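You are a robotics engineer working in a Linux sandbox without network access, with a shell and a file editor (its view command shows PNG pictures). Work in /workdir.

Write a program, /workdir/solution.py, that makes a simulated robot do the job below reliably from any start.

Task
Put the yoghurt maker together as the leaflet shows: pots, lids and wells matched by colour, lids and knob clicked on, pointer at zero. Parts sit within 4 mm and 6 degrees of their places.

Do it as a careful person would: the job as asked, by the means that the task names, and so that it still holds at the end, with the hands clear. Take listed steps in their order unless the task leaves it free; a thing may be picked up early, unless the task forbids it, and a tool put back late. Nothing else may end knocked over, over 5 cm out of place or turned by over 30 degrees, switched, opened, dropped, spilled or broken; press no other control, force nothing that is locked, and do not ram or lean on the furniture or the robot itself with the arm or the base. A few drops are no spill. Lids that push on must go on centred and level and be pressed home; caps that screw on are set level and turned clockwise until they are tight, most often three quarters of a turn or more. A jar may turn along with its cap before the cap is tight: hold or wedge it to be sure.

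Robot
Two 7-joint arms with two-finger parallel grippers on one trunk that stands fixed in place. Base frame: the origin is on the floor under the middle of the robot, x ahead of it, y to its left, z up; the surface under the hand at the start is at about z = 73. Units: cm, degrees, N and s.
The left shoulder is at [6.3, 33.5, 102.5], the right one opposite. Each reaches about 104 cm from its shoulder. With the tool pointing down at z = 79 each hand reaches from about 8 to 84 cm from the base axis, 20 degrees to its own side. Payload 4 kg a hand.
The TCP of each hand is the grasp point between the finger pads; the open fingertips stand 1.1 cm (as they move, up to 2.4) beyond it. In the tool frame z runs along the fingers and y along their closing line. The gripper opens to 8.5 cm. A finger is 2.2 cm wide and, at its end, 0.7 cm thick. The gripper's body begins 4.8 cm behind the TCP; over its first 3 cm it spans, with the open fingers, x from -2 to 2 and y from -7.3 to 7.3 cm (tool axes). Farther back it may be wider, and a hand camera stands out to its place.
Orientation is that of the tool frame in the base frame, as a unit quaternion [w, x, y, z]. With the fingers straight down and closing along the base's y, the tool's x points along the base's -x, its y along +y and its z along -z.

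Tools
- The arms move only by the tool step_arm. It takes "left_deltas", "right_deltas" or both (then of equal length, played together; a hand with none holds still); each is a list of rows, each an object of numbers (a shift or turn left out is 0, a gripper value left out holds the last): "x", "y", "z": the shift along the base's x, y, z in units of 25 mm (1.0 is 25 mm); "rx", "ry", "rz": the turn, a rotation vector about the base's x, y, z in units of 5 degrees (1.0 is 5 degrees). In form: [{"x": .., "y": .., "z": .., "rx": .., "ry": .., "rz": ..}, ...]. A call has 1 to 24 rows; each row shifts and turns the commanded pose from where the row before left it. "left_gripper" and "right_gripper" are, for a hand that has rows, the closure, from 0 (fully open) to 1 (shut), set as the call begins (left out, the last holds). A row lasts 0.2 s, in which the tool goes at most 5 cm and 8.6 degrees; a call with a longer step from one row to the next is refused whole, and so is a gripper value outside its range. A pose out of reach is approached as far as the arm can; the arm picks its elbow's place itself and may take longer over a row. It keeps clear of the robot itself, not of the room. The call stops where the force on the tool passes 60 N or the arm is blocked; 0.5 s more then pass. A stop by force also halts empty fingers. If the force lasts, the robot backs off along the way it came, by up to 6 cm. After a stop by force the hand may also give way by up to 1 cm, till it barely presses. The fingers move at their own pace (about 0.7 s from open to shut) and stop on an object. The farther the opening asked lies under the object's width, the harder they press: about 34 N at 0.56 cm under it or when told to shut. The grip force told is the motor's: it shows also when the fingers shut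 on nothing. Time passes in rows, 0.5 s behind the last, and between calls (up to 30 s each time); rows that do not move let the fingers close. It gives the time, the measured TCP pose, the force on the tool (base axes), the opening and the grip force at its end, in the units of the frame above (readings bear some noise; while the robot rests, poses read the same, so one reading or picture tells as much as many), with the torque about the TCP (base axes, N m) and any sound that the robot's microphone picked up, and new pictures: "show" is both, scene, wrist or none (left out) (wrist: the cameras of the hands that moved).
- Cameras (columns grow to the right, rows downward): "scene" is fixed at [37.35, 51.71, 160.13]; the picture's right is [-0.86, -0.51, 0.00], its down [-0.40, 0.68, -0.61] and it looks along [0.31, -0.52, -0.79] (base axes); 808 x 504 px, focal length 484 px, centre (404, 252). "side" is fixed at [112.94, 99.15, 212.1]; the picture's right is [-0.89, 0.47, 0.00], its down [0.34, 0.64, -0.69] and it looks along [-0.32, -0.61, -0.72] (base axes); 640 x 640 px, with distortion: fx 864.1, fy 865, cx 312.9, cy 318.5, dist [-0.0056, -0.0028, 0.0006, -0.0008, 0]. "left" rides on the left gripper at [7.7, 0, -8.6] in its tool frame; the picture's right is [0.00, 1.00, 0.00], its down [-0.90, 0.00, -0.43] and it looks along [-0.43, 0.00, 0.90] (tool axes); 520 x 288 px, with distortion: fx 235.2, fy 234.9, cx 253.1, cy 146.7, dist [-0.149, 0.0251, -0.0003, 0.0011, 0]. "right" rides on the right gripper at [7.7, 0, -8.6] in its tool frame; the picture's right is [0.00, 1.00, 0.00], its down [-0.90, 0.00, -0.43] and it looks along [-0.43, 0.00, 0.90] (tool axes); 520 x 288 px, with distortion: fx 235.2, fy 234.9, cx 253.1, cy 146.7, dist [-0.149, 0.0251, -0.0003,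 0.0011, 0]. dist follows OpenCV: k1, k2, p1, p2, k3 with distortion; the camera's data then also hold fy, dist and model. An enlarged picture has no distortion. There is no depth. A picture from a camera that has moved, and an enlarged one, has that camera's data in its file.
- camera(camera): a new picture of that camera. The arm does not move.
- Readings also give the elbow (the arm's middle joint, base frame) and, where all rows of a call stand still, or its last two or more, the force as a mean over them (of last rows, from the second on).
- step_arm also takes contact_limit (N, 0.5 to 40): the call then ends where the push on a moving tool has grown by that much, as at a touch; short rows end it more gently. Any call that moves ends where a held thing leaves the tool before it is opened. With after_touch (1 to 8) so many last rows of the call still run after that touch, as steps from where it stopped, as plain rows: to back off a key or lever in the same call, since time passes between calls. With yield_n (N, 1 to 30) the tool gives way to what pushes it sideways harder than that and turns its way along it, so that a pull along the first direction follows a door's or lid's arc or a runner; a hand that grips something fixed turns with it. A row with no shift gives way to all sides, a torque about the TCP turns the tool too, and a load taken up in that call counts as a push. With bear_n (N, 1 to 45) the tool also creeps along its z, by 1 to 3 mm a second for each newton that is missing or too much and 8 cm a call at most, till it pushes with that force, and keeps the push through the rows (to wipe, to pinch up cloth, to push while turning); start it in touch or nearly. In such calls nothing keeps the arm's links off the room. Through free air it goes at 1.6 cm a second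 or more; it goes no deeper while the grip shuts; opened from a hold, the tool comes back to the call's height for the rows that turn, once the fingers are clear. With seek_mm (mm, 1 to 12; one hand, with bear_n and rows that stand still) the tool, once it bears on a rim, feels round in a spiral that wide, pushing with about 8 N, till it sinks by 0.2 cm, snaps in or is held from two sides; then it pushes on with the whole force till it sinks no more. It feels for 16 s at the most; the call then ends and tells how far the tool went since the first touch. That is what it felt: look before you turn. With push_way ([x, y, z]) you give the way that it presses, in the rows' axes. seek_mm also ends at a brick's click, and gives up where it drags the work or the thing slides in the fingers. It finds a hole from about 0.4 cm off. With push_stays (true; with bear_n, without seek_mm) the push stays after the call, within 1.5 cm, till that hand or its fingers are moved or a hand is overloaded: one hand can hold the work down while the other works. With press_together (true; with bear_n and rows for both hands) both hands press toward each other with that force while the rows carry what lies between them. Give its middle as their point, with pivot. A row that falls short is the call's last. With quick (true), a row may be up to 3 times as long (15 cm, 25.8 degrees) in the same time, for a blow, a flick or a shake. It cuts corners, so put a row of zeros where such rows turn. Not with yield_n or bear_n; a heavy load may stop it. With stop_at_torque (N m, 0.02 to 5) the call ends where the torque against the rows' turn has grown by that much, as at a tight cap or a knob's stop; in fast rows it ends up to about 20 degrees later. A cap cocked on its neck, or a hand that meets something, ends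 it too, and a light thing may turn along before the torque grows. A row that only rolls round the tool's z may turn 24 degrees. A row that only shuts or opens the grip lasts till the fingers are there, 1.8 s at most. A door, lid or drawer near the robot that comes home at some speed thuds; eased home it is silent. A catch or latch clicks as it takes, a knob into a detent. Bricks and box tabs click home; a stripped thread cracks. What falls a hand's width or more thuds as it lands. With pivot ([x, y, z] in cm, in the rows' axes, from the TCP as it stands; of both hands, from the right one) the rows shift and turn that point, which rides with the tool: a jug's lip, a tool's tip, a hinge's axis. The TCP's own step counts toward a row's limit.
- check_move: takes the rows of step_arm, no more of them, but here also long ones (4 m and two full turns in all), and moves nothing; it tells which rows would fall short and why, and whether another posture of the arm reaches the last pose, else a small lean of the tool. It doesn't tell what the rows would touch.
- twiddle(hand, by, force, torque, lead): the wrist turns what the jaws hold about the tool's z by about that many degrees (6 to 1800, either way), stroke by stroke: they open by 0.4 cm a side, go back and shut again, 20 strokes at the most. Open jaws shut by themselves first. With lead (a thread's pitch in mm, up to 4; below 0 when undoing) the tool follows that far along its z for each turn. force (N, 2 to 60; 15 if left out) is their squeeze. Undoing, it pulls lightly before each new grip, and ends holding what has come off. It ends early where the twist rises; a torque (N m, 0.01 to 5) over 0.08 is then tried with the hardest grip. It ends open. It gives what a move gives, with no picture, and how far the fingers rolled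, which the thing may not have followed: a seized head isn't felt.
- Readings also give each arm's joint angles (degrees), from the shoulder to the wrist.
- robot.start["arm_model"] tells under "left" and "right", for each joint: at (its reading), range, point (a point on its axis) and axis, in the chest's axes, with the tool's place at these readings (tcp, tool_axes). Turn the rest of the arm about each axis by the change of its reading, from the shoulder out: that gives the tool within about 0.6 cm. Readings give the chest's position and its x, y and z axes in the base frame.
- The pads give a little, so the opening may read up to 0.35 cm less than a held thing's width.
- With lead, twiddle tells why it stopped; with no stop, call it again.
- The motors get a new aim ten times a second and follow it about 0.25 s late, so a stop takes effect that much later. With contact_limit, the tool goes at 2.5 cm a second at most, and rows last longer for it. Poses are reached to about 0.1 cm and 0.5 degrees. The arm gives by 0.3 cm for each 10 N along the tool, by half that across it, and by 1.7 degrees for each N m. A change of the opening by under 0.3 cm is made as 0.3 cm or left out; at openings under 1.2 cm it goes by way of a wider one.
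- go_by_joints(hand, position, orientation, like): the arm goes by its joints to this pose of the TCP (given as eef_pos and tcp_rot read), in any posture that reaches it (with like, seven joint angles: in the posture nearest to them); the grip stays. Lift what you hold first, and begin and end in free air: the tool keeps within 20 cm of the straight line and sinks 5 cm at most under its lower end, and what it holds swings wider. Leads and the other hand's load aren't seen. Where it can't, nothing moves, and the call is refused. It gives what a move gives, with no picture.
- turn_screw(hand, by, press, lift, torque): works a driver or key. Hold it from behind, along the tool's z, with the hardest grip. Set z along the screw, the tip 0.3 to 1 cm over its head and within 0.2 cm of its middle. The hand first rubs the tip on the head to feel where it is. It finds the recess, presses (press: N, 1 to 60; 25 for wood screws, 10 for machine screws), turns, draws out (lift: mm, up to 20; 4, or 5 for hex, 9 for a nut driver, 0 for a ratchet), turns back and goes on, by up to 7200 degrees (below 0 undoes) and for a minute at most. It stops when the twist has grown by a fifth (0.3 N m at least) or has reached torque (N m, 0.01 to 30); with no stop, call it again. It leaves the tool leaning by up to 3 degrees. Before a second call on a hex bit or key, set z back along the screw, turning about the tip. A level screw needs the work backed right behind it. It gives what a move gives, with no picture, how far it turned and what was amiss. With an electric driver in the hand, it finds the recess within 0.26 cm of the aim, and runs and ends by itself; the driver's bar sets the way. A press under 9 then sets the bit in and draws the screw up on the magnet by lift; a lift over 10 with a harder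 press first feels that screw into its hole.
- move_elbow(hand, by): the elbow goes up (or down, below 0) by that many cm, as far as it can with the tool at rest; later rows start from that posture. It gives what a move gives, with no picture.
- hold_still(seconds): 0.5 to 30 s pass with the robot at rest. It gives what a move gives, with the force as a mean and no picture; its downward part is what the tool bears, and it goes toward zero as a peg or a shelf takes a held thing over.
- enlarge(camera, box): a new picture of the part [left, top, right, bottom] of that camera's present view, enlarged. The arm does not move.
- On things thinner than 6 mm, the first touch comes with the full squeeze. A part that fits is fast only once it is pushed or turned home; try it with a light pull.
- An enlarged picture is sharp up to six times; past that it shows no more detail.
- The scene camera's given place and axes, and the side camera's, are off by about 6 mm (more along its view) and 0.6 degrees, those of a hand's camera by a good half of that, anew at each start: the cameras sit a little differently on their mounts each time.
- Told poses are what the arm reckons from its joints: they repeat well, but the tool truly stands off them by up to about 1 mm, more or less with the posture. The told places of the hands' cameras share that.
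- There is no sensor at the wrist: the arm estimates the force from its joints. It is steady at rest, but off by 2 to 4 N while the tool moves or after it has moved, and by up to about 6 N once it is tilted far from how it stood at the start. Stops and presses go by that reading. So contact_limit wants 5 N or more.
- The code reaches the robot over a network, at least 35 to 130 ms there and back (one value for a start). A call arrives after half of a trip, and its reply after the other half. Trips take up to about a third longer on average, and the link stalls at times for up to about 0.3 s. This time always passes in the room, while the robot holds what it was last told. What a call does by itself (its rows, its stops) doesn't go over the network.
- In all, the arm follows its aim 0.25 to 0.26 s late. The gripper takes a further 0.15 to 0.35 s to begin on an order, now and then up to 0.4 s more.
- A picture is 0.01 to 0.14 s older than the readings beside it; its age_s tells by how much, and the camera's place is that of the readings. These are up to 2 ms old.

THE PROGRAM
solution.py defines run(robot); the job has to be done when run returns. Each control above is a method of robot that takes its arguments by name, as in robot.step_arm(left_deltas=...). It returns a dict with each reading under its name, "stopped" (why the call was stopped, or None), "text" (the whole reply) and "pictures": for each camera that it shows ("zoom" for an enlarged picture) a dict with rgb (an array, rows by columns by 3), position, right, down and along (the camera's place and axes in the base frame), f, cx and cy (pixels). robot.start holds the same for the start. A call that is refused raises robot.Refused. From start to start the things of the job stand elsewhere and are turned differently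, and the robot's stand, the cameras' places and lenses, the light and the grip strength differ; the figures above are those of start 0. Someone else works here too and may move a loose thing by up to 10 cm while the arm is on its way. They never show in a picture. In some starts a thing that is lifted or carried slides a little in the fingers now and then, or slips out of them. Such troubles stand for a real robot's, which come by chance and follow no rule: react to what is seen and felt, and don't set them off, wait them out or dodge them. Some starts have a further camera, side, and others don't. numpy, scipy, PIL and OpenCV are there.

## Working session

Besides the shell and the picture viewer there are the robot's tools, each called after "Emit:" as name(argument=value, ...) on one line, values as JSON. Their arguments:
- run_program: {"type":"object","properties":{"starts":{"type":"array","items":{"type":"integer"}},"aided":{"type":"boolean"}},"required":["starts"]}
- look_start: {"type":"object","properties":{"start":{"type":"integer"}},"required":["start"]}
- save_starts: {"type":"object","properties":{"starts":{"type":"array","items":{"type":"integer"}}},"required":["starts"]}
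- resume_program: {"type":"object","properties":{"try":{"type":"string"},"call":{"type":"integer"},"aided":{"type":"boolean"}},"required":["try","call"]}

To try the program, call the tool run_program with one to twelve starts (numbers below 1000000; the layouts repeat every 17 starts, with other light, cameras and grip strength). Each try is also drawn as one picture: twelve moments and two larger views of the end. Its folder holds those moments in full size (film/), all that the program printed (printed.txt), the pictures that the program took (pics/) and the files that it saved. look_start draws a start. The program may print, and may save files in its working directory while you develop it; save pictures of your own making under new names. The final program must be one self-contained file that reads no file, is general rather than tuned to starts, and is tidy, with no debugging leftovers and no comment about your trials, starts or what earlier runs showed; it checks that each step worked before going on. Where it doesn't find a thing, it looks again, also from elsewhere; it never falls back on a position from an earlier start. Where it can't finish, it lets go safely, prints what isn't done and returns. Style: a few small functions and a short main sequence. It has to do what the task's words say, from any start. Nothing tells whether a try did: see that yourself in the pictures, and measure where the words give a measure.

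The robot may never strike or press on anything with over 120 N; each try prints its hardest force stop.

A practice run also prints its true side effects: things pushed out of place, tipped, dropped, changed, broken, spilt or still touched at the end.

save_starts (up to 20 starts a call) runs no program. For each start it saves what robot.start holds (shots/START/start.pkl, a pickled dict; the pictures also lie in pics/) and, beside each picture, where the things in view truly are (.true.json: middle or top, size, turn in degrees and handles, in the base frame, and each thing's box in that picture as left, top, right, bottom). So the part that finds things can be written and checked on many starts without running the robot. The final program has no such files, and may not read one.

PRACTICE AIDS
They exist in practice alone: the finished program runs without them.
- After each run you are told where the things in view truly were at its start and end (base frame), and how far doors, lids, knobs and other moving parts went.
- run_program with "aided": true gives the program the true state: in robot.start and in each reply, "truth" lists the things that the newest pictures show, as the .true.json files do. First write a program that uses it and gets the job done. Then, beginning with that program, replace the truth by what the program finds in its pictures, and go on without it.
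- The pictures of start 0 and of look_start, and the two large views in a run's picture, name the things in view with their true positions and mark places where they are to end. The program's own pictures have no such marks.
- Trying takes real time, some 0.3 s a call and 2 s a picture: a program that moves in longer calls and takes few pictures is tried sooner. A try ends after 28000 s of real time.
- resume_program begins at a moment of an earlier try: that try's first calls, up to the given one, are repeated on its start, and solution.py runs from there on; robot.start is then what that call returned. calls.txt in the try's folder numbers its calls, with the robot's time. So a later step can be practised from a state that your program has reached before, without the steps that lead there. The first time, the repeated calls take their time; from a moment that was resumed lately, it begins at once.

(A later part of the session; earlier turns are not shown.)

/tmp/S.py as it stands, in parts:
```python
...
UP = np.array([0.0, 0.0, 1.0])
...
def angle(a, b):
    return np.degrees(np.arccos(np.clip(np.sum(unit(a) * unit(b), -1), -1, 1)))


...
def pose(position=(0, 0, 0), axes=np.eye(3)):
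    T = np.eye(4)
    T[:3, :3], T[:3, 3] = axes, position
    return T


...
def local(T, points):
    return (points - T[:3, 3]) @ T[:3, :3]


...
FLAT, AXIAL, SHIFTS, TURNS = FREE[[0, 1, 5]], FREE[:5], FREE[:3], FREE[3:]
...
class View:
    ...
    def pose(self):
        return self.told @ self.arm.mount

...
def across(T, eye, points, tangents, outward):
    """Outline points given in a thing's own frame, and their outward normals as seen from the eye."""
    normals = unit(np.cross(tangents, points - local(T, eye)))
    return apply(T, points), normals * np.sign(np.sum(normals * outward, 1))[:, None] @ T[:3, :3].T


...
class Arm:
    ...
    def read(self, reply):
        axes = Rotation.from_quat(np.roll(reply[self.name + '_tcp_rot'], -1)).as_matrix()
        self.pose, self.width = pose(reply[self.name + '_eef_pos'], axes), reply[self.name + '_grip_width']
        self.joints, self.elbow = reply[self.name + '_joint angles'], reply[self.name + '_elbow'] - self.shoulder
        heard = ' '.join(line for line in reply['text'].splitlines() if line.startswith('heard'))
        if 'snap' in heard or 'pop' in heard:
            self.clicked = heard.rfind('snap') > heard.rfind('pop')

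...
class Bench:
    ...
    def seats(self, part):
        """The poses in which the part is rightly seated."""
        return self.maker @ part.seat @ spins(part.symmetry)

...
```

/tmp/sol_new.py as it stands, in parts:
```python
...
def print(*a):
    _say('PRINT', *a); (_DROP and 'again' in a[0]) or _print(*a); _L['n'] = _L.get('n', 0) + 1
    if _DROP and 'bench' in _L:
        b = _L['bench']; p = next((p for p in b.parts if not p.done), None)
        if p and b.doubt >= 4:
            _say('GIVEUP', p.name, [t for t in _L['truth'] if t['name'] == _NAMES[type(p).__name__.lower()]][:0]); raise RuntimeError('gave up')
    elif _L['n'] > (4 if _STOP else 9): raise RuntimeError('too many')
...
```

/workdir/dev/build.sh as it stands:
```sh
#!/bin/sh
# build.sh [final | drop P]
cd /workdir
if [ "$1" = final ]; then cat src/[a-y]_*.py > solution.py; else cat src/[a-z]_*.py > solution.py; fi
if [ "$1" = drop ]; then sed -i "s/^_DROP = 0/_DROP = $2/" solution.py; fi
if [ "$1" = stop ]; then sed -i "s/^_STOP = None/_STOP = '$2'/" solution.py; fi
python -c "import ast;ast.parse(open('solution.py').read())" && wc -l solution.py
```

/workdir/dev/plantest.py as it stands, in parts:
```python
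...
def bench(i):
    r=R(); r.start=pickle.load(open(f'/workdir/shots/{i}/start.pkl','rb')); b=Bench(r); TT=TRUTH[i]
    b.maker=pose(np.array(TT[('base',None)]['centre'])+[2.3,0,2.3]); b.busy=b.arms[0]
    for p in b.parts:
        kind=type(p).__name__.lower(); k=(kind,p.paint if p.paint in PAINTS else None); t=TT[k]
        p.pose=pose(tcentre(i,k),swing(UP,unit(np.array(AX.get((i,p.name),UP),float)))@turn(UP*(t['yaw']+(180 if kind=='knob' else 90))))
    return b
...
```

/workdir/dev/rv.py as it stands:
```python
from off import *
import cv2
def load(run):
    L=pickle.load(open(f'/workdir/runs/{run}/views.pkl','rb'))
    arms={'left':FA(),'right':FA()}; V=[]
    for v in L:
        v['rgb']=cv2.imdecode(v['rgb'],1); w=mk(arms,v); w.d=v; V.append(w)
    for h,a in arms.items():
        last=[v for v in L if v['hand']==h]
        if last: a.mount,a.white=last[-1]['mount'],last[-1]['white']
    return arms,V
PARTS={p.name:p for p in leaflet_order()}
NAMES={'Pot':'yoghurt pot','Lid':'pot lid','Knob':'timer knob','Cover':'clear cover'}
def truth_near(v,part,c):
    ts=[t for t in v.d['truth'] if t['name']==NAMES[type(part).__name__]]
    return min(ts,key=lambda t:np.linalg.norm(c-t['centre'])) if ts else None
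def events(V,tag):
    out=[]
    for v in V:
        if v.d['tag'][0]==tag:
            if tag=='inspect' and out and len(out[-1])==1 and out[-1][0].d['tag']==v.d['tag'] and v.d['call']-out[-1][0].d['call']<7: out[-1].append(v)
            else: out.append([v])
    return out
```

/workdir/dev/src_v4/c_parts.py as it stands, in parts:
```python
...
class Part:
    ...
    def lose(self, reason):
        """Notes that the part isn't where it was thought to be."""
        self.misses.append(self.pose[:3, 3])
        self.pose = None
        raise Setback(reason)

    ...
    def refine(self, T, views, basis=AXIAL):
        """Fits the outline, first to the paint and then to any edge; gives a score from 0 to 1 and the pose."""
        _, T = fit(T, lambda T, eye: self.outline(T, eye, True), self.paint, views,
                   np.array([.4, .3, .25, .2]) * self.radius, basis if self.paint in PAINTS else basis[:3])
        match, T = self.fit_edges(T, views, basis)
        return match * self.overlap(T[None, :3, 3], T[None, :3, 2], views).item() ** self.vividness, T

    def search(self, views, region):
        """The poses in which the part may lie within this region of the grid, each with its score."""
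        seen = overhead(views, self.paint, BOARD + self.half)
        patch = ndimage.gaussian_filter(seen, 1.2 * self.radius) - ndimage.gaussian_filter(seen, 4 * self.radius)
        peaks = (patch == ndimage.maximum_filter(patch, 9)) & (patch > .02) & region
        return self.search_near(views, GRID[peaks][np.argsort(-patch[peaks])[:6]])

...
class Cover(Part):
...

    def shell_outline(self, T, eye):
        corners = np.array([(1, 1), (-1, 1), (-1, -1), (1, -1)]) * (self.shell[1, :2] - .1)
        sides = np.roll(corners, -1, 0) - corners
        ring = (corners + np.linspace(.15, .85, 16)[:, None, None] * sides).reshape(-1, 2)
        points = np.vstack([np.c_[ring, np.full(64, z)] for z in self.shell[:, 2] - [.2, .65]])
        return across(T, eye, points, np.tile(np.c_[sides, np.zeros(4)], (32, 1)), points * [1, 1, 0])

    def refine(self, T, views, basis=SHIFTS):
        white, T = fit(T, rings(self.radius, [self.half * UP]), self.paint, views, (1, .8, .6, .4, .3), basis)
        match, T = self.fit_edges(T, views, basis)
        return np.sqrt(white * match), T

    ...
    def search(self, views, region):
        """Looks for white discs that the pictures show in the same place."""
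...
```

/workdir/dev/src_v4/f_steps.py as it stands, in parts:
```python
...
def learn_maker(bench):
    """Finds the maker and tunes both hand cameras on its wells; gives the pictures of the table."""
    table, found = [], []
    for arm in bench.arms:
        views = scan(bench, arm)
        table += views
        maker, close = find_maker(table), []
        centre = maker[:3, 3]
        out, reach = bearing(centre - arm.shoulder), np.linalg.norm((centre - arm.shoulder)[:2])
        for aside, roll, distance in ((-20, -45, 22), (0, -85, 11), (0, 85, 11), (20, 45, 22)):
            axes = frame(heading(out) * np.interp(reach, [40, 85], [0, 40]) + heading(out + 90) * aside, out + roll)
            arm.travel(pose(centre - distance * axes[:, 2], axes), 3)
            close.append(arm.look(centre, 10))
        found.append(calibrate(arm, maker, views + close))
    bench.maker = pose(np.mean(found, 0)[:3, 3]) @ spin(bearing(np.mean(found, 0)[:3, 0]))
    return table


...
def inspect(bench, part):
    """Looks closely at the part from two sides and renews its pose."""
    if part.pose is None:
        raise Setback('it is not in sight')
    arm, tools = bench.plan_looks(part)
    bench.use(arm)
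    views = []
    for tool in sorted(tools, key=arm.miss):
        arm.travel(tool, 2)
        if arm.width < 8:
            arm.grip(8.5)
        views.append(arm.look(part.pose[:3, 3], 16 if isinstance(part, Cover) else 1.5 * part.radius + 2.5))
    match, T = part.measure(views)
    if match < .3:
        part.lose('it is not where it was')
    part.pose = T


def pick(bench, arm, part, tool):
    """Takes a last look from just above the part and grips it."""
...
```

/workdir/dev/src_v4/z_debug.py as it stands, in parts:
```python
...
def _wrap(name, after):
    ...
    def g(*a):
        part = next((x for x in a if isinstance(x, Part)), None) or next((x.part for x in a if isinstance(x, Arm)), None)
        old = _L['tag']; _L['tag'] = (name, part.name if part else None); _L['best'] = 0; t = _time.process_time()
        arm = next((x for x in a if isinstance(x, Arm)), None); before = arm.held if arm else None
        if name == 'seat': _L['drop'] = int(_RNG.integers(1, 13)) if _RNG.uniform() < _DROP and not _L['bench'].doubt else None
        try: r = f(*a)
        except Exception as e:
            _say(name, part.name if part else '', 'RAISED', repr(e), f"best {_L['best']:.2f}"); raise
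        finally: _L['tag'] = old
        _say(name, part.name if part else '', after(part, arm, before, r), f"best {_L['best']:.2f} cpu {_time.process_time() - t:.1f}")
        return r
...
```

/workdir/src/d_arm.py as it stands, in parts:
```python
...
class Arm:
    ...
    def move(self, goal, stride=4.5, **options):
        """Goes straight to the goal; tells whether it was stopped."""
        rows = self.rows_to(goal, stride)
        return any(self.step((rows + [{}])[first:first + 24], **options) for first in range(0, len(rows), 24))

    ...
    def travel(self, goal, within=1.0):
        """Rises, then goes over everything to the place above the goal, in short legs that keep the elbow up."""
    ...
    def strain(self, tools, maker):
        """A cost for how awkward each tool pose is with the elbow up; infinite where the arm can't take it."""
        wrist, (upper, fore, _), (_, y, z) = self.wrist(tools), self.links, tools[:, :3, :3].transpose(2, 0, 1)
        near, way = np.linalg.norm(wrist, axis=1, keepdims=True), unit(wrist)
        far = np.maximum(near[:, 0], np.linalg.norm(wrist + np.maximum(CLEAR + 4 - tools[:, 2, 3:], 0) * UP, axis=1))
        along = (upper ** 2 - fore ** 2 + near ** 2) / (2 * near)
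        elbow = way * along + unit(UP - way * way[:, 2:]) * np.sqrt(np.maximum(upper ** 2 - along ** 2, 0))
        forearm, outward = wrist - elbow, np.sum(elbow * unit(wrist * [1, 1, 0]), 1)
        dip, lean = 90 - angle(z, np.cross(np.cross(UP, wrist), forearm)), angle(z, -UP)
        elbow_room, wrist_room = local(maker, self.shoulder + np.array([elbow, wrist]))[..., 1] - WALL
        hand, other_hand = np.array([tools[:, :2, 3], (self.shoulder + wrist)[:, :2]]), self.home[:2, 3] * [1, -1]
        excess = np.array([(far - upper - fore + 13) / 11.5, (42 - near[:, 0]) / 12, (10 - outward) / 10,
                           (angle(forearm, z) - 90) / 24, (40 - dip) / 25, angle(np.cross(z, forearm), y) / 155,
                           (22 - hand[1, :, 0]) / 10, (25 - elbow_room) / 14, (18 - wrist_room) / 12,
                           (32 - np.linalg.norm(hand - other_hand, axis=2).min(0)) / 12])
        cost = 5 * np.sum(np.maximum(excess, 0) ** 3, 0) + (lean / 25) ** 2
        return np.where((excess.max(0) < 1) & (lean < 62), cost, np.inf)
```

View /tmp/m.png

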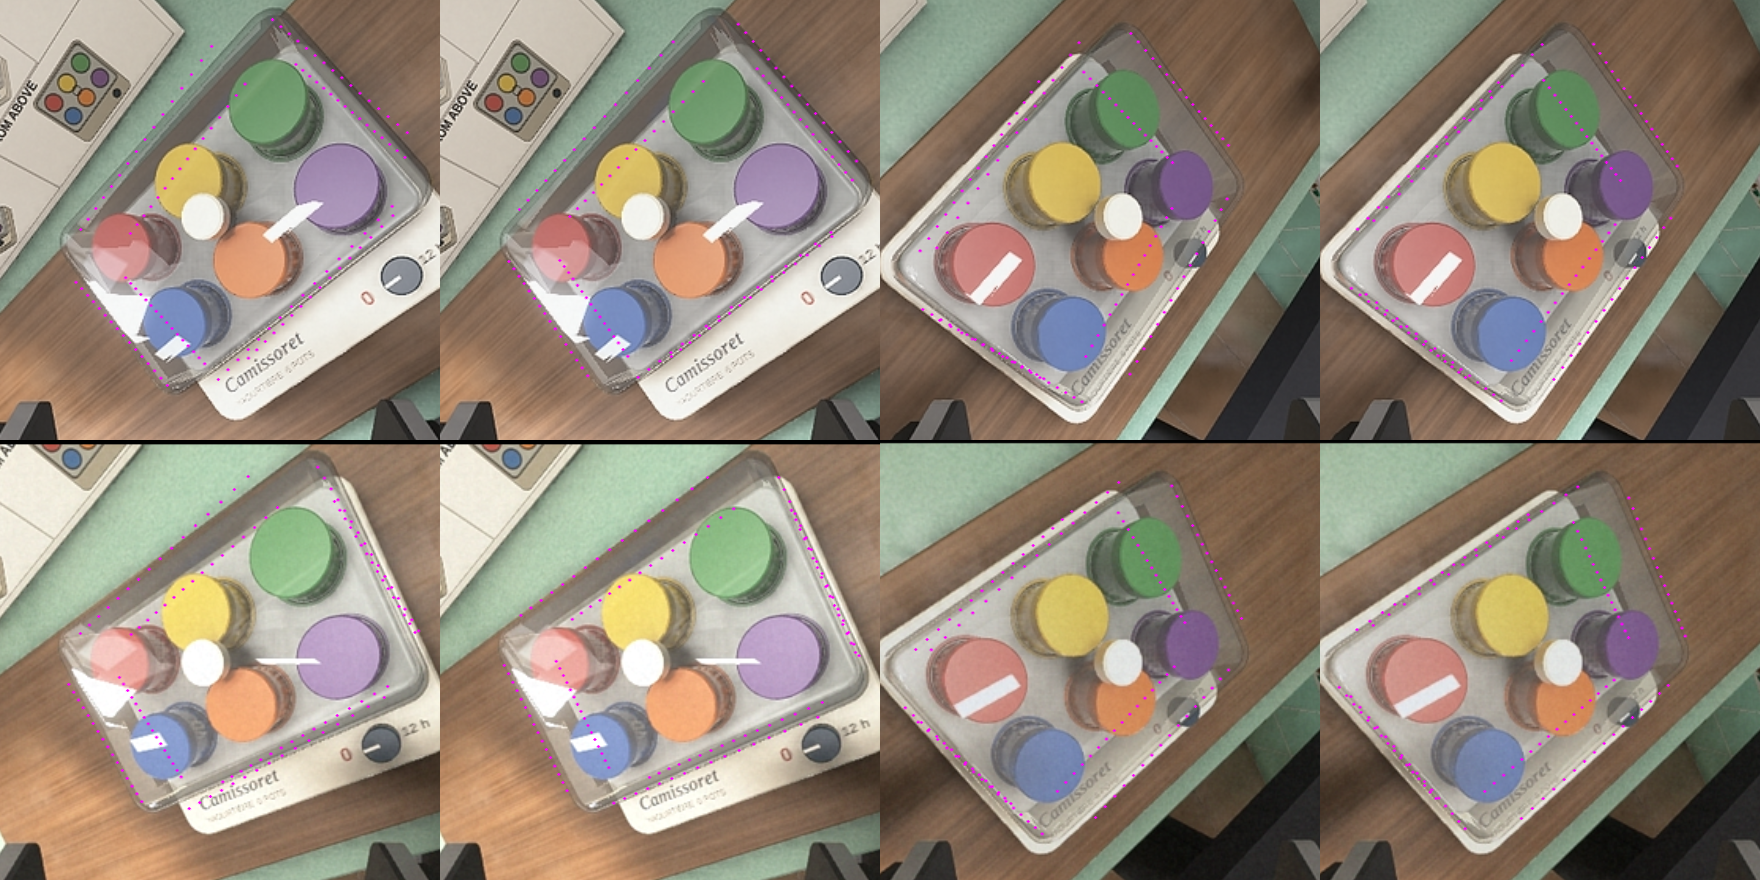

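```bash
cd /workdir && export OMP_NUM_THREADS=1; python - <<'E'
p='src/c_parts.py'; s=open(p).read()
old=s[s.index("    def shell_outline(self, T, eye):"):s.index("    def refine(self, T, views, basis=SHIFTS):")]
new='''    def shell_outline(self, T, eye):
        """The shell's silhouette: the foot of each side that faces the eye, and the top of each other side."""
        corners = np.array([(1, 1, 0), (-1, 1, 0), (-1, -1, 0), (1, -1, 0)]) * (self.shell[1] - .1)
        sides = np.roll(corners, -1, 0) - corners
        facing = np.sum((local(T, eye) - corners) * np.cross(sides, UP), 1, keepdims=True) > 0
        corners = corners + np.where(facing, *self.shell[:, 2] - [.2, .65]) * UP
        points = (corners + np.linspace(.15, .85, 24)[:, None, None] * sides).reshape(-1, 3)
        return across(T, eye, points, np.tile(sides, (24, 1)), points * [1, 1, 0])

'''
open(p,'w').write(s.replace(old,new))
E
cd dev; python covseat.py
```

```text
02551 0.86 tilt 0.0/0 y -0.0 e[ 0.1  0.1 -0.2] | 0.95 tilt 0.0 tw -1.7 [ 0.08  0.13 -0.09]
02552 0.92 tilt 0.0/0 y -0.3 e[-0.1 -0.  -0.2] | 0.99 tilt 4.9 tw 0.5 [-0.14 -0.04 -0.23]
02553 0.92 tilt 0.0/0 y 1.4 e[ 0.1 -0.2 -0.3] | 0.95 tilt 0.0 tw 0.6 [ 0.19 -0.09 -0.1 ]
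02554 0.83 tilt 0.0/0 y -0.5 e[-0.2 -0.1 -0.1] | 0.89 tilt 3.2 tw -2.2 [ 0.09 -0.03 -0.15]
02555 0.77 tilt 0.0/0 y -0.3 e[-0.1  0.1 -0.2] | 0.94 tilt 0.0 tw 0.0 [-0.    0.06 -0.18]
02556 0.97 tilt 0.0/0 y 0.1 e[-0.  -0.  -0.2] | 0.98 tilt 4.8 tw -0.2 [-0.1  -0.04 -0.12]
02557 0.82 tilt 0.0/0 y -0.4 e[-0.   0.1 -0.2] | 0.75 tilt 0.0 tw 0.2 [-0.06  0.23 -0.29]
02558 0.81 tilt 0.0/0 y -0.7 e[-0.1 -0.  -0.2] | 0.94 tilt 3.8 tw -1.3 [ 0.09 -0.03 -0.21]
02559 0.84 tilt 2.6/0 y -1.2 e[ 0.2 -0.  -0.2] | 0.97 tilt 0.0 tw -2.2 [ 0.1  -0.12 -0.15]
02560 0.94 tilt 0.0/0 y -1.0 e[-0.1  0.1 -0.1] | 0.90 tilt 0.0 tw 0.2 [-0.05  0.12 -0.17]
02561 0.80 tilt 0.0/0 y -0.5 e[-0.   0.1 -0.2] | 0.93 tilt 0.0 tw -0.1 [ 0.   -0.02 -0.17]
02562 0.75 tilt 0.0/0 y -0.0 e[ 0.  -0.1 -0.1] | 0.95 tilt 0.0 tw 0.5 [-0.03 -0.03 -0.22]
03263 0.83 tilt 5.7/6 y -0.2 e[ 0.2  0.1 -0.3] | 0.95 tilt 4.6 tw 0.1 [ 0.14 -0.17 -0.3 ]
03264 0.93 tilt 0.0/0 y -0.7 e[-0.  -0.1 -0.2] | 0.87 tilt 4.0 tw 0.2 [-0.06 -0.2  -0.14]
03265 0.71 tilt 0.0/0 y 0.3 e[-0.  -0.  -0.2] | 0.76 tilt 0.0 tw 0.1 [ 0.02  0.01 -0.2 ]
03266 0.77 tilt 3.5/0 y -0.6 e[-0.2  0.1 -0.2] | 0.82 tilt 0.0 tw -0.2 [-0.01  0.08 -0.2 ]
03267 0.68 tilt 0.0/0 y 1.4 e[-0.1  0.1 -0.2] | 0.96 tilt 4.7 tw 0.4 [-0.03  0.03 -0.21] | 0.96 tilt 4.1 tw -0.5 [ 0.19 -0.03 -0.23]
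03268 0.85 tilt 0.0/0 y -0.0 e[-0.1 -0.  -0.2] | 0.92 tilt 0.0 tw -0.0 [-0.02 -0.   -0.19]
03269 0.79 tilt 2.6/0 y -1.5 e[ 0.2 -0.2 -0.3] | 0.88 tilt 4.3 tw -0.3 [-0.01 -0.01 -0.3 ]
03270 0.80 tilt 0.0/0 y -0.0 e[-0.   0.2 -0.2] | 1.00 tilt 0.0 tw 5.0 [ 0.04  0.03 -0.22] | 0.97 tilt 3.2 tw -0.9 [ 0.08  0.2  -0.23] | 0.98 tilt 5.4 tw 0.5 [ 0.06 -0.1  -0.33]
03271 0.75 tilt 2.6/0 y -2.6 e[ 0.2  0.3 -0.2] | 0.87 tilt 0.0 tw -0.1 [-0.    0.06 -0.25]
03272 0.85 tilt 0.0/0 y -0.4 e[-0.2 -0.  -0.3] | 0.80 tilt 4.4 tw 1.2 [-0.07 -0.09 -0.25]
03276 0.74 tilt 0.0/0 y 0.0 e[ 0.1  0.1 -0.4] | 0.94 tilt 0.0 tw 0.2 [ 0.05 -0.04 -0.27]
03273 0.79 tilt 0.0/0 y 0.2 e[ 0.1  0.1 -0.3] | 1.00 tilt 0.0 tw -3.9 [ 0.08  0.01 -0.26] | 0.95 tilt 3.7 tw -0.7 [ 0.32  0.15 -0.24] | 0.96 tilt 5.3 tw -0.5 [ 0.15 -0.12 -0.31]
```

```bash
cd /workdir && export OMP_NUM_THREADS=1; cp dev/src_v4/c_parts.py src/c_parts.py; python - <<'E'
p='src/f_steps.py'; s=open(p).read()
s=s.replace("""        part.lose('it is not where it was')
    part.pose = T
""","""        part.lose('it is not where it was')
    part.pose, home = T, bench.seats(part)[0]
    if isinstance(part, Cover) and np.linalg.norm((T - home)[:3, 3]) < .9:
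        part.pose = pose(T[:3, 3], home[:3, :3])  # down around the tray it has no room to turn or lean
""")
s=s.replace("""    for arm in bench.arms:
        arm.move(arm.home)
    missing""","""    for arm in bench.arms:
        with contextlib.suppress(Setback, robot.Refused):
            arm.travel(arm.home, 3)
    missing""")
open(p,'w').write(s)
p='src/d_arm.py'; s=open(p).read()
old=s[s.index("        excess = np.array([(far"):s.index("        cost = 5 * np.sum(")]
new='''        excess = np.array([  # each is 0 where it begins to matter and 1 at its limit
            (far - upper - fore + 13) / 11.5,  # the arm stretched out
            (42 - near[:, 0]) / 12,  # the arm folded up
            (10 - outward) / 10,  # the elbow behind the shoulder
            (angle(forearm, z) - 90) / 24,  # the wrist bent
            (40 - dip) / 25,  # the wrist about to flip over
            angle(np.cross(z, forearm), y) / 155,  # the last joint rolled
            (22 - hand[1, :, 0]) / 10,  # the wrist near the trunk
            (25 - elbow_room) / 14, (18 - wrist_room) / 12,  # either near the wall
            (32 - np.linalg.norm(hand - other_hand, axis=2).min(0)) / 12])  # near the other hand
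'''
open(p,'w').write(s.replace(old,new))
E
awk 'length>120' src/[a-y]*; diff -r dev/src_v4 src | grep -c '^[<>]'; for d in runs/025* runs/032*; do grep -E "\] inspect (knob|[a-z]+ pot|[a-z]+ lid).* seat \[" $d/log.txt; done | python -c "
import sys,re,numpy as np,collections
D=collections.defaultdict(list)
for l in sys.stdin:
    k=re.search(r'(knob|pot|lid) at',l)[1]; D[k].append([*eval(re.search(r'seat (\[.*?\])',l)[1]),float(re.search(r'tilt ([\d.]+)',l)[1]),float(re.search(r'best ([\d.]+)',l)[1])])
for k,v in D.items():
    v=np.array(v); r=np.hypot(v[:,0],v[:,1]); print(k,len(v),'r max',np.sort(r)[-4:].round(2),'z',v[:,2].min(),v[:,2].max(),'tilt',np.sort(v[:,3])[-4:],'score',np.sort(v[:,4])[:4])
"; for d in runs/025* runs/032*; do echo -n "$(grep -cE '\] (seat|dial) ' $d/log.txt) "; done
```

```text
49
pot 144 r max [0.19 0.19 0.24 0.27] z -0.09 0.19 tilt [0. 0. 0. 0.] score [0.47 0.49 0.5  0.51]
lid 163 r max [0.17 0.18 0.26 0.27] z -0.23 0.42 tilt [ 0.  0. 11. 12.] score [0.42 0.43 0.44 0.44]
knob 24 r max [0.12 0.12 0.13 0.27] z -0.24 -0.01 tilt [0. 0. 0. 0.] score [0.54 0.55 0.55 0.57]
14 14 14 15 14 15 14 14 15 14 14 15 14 15 14 14 15 14 14 16 14 15 16 14 
```

```bash
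cd /workdir && cat runs/025*/log.txt runs/032*/log.txt | python -c "
import sys,re,numpy as np,collections
D=collections.defaultdict(list); P=collections.defaultdict(list)
for l in sys.stdin:
    m=re.search(r'\] inspect .*?(knob|pot|lid|cover) at .* seat  best ([\d.]+)',l)
    if m: D[m[1]].append(float(m[2]))
    m=re.search(r'\] pick .*?(knob|pot|lid|cover) at .* w ([\d.]+) shift (\[.*?\]) best ([\d.]+)',l)
    if m: P[m[1]].append([float(m[2]),np.linalg.norm(eval(m[3])),float(m[4])])
for k,v in D.items(): print('inspect',k,len(v),np.sort(v)[:6])
for k,v in P.items():
    v=np.array(v); print('pick',k,len(v),'w',v[:,0].min(),v[:,0].max(),'shift',np.sort(v[:,1])[-5:].round(2),'score',np.sort(v[:,2])[:6])
"; grep -h "RAISED" runs/025*/log.txt runs/032*/log.txt | cut -c13-120; grep -h -o "F \[[^]]*\]" runs/032*/log.txt | python -c "
import sys,numpy as np
F=np.array([eval(l[2:]) for l in sys.stdin]); print(np.sort(np.linalg.norm(F,axis=1))[-8:])"
```

```text
inspect pot 169 [0.43 0.44 0.45 0.46 0.46 0.46]
inspect lid 148 [0.46 0.47 0.47 0.49 0.49 0.5 ]
inspect knob 33 [0.4  0.41 0.42 0.42 0.48 0.48]
inspect cover 24 [0.64 0.66 0.7  0.7  0.7  0.72]
pick pot 163 w 5.08 5.33 shift [0.25 0.26 0.31 0.32 0.42] score [0.33 0.49 0.49 0.5  0.51 0.52]
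pick lid 147 w 5.66 5.69 shift [0.12 0.12 0.16 0.2  0.3 ] score [0.56 0.57 0.59 0.6  0.6  0.6 ]
pick knob 32 w 2.92 3.0 shift [0.11 0.11 0.13 0.13 0.17] score [0.49 0.52 0.53 0.53 0.57 0.57]
pick cover 29 w 3.12 3.21 shift [0.17 0.19 0.19 0.23 0.27] score [0.65 0.69 0.69 0.7  0.73 0.74]
pick green pot RAISED Setback('it has moved') best 0.16
seat purple pot RAISED Setback('it slipped out of the fingers') best 0.00
pick knob RAISED Setback('it has moved') best 0.15
pick blue lid RAISED Setback('it has moved') best 0.06
seat red pot RAISED Setback('it slipped out of the fingers') best 0.00
pick green lid RAISED Setback('it has moved') best 0.10
seat red pot RAISED Setback('it slipped out of the fingers') best 0.00
pick orange pot RAISED Setback('it has moved') best 0.09
seat blue lid RAISED Setback('it slipped out of the fingers') best 0.00
pick green pot RAISED Setback('it has moved') best 0.08
pick green pot RAISED Setback('it has moved') best 0.12
pick red pot RAISED Setback('it has moved') best 0.15
seat red lid RAISED Setback('it slipped out of the fingers') best 0.00
pick yellow pot RAISED Setback('it has moved') best 0.06
[26.40075756 28.44292531 29.18903904 29.39387691 29.54657341 29.88310559
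 30.14962686 30.34798181]
```

```bash
cd /workdir && for d in runs/*; do [ -f $d/log.txt ] && grep -q DROP $d/log.txt && { echo -n "${d#runs/}: "; grep -E "DROP|GIVEUP|put together|Not done" $d/log.txt | sed -E 's/^\[[ 0-9]+\] //; s/DROP //; s/\[[^]]*\]//; s/PRINT The yoghurt maker is//' | tr '\n' ';' | cut -c1-260; echo; }; done; grep -l "slipped" runs/*/log.txt | while read f; do grep -q DROP $f || { echo -n "$f "; grep "RAISED.*slipped" $f | cut -c13-32 | tr '\n' ';'; echo; }; done
```

```text
024_start35: red lid  0;blue pot  1;knob  1;cover  0; put together.;

024_start36: yellow pot  0;red pot  1;yellow lid  0;red lid  1;blue pot  0;GIVEUP blue pot ;    _say('GIVEUP', p.name,  if t['name'] == _NAMES[type(p).__name__.lower()]][:0]); raise RuntimeError('gave up');

024_start39: yellow pot  1;green lid  0;GIVEUP green lid ;    _say('GIVEUP', p.name,  if t['name'] == _NAMES[type(p).__name__.lower()]][:0]); raise RuntimeError('gave up');

024_start40: red pot  0;green lid  0;blue pot  1;purple lid  1;orange lid  0;GIVEUP orange lid ;    _say('GIVEUP', p.name,  if t['name'] == _NAMES[type(p).__name__.lower()]][:0]); raise RuntimeError('gave up');

024_start43: red pot  1;purple pot  0;blue pot  1;purple lid  1;orange lid  1; put together.;

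024_start45: green lid  0;GIVEUP green lid ;    _say('GIVEUP', p.name,  if t['name'] == _NAMES[type(p).__name__.lower()]][:0]); raise RuntimeError('gave up');

024_start49: green pot  1;green lid  1;GIVEUP green lid ;    _say('GIVEUP', p.name,  if t['name'] == _NAMES[type(p).__name__.lower()]][:0]); raise RuntimeError('gave up');

024_start50: yellow pot  0;green lid  0;GIVEUP green lid ;    _say('GIVEUP', p.name,  if t['name'] == _NAMES[type(p).__name__.lower()]][:0]); raise RuntimeError('gave up');

runs/015_start17/log.txt pick blue pot RAISED;
runs/022_start38/log.txt seat green pot RAISE;
runs/022_start46/log.txt seat knob RAISED Set;
runs/025_start54/log.txt seat purple pot RAIS;
runs/025_start59/log.txt seat red pot RAISED ;
runs/025_start62/log.txt seat red pot RAISED ;
runs/032_start64/log.txt seat blue lid RAISED;
runs/032_start72/log.txt seat red lid RAISED ;
```

```bash
cd /workdir && sed -i 's/int(_RNG.integers(1, 13)) if _RNG.uniform() < _DROP and/int(_RNG.integers(2, 5)) if _RNG.uniform() < _DROP * (2 if part.name in ("knob", "cover") else 1) and/' src/z_debug.py && sed -i 's/r = f(\*\*{h + ._deltas.: rows\[n:n + 3\], h + ._gripper.: .1})/r = f(**{h + "_deltas": rows[n:n + 2], h + "_gripper": .1})/' src/z_debug.py && grep -n "_DROP" src/z_debug.py | cut -c1-220; dev/build.sh drop .4; OMP_NUM_THREADS=1 python -c "import solution"
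```

```text
8:_DROP = 0
14:    _say('PRINT', *a); (_DROP and 'again' in a[0]) or _print(*a); _L['n'] = _L.get('n', 0) + 1
15:    if _DROP and 'bench' in _L:
36:            if name == 'step_arm' and _DROP and _L['tag'][0] == 'seat' and _L.get('drop') is not None and 'contact_limit' not in k and 'bear_n' not in k:
86:        if name == 'seat': _L['drop'] = int(_RNG.integers(2, 5)) if _RNG.uniform() < _DROP * (2 if part.name in ("knob", "cover") else 1) and not _L['bench'].doubt else None
1232 solution.py
```

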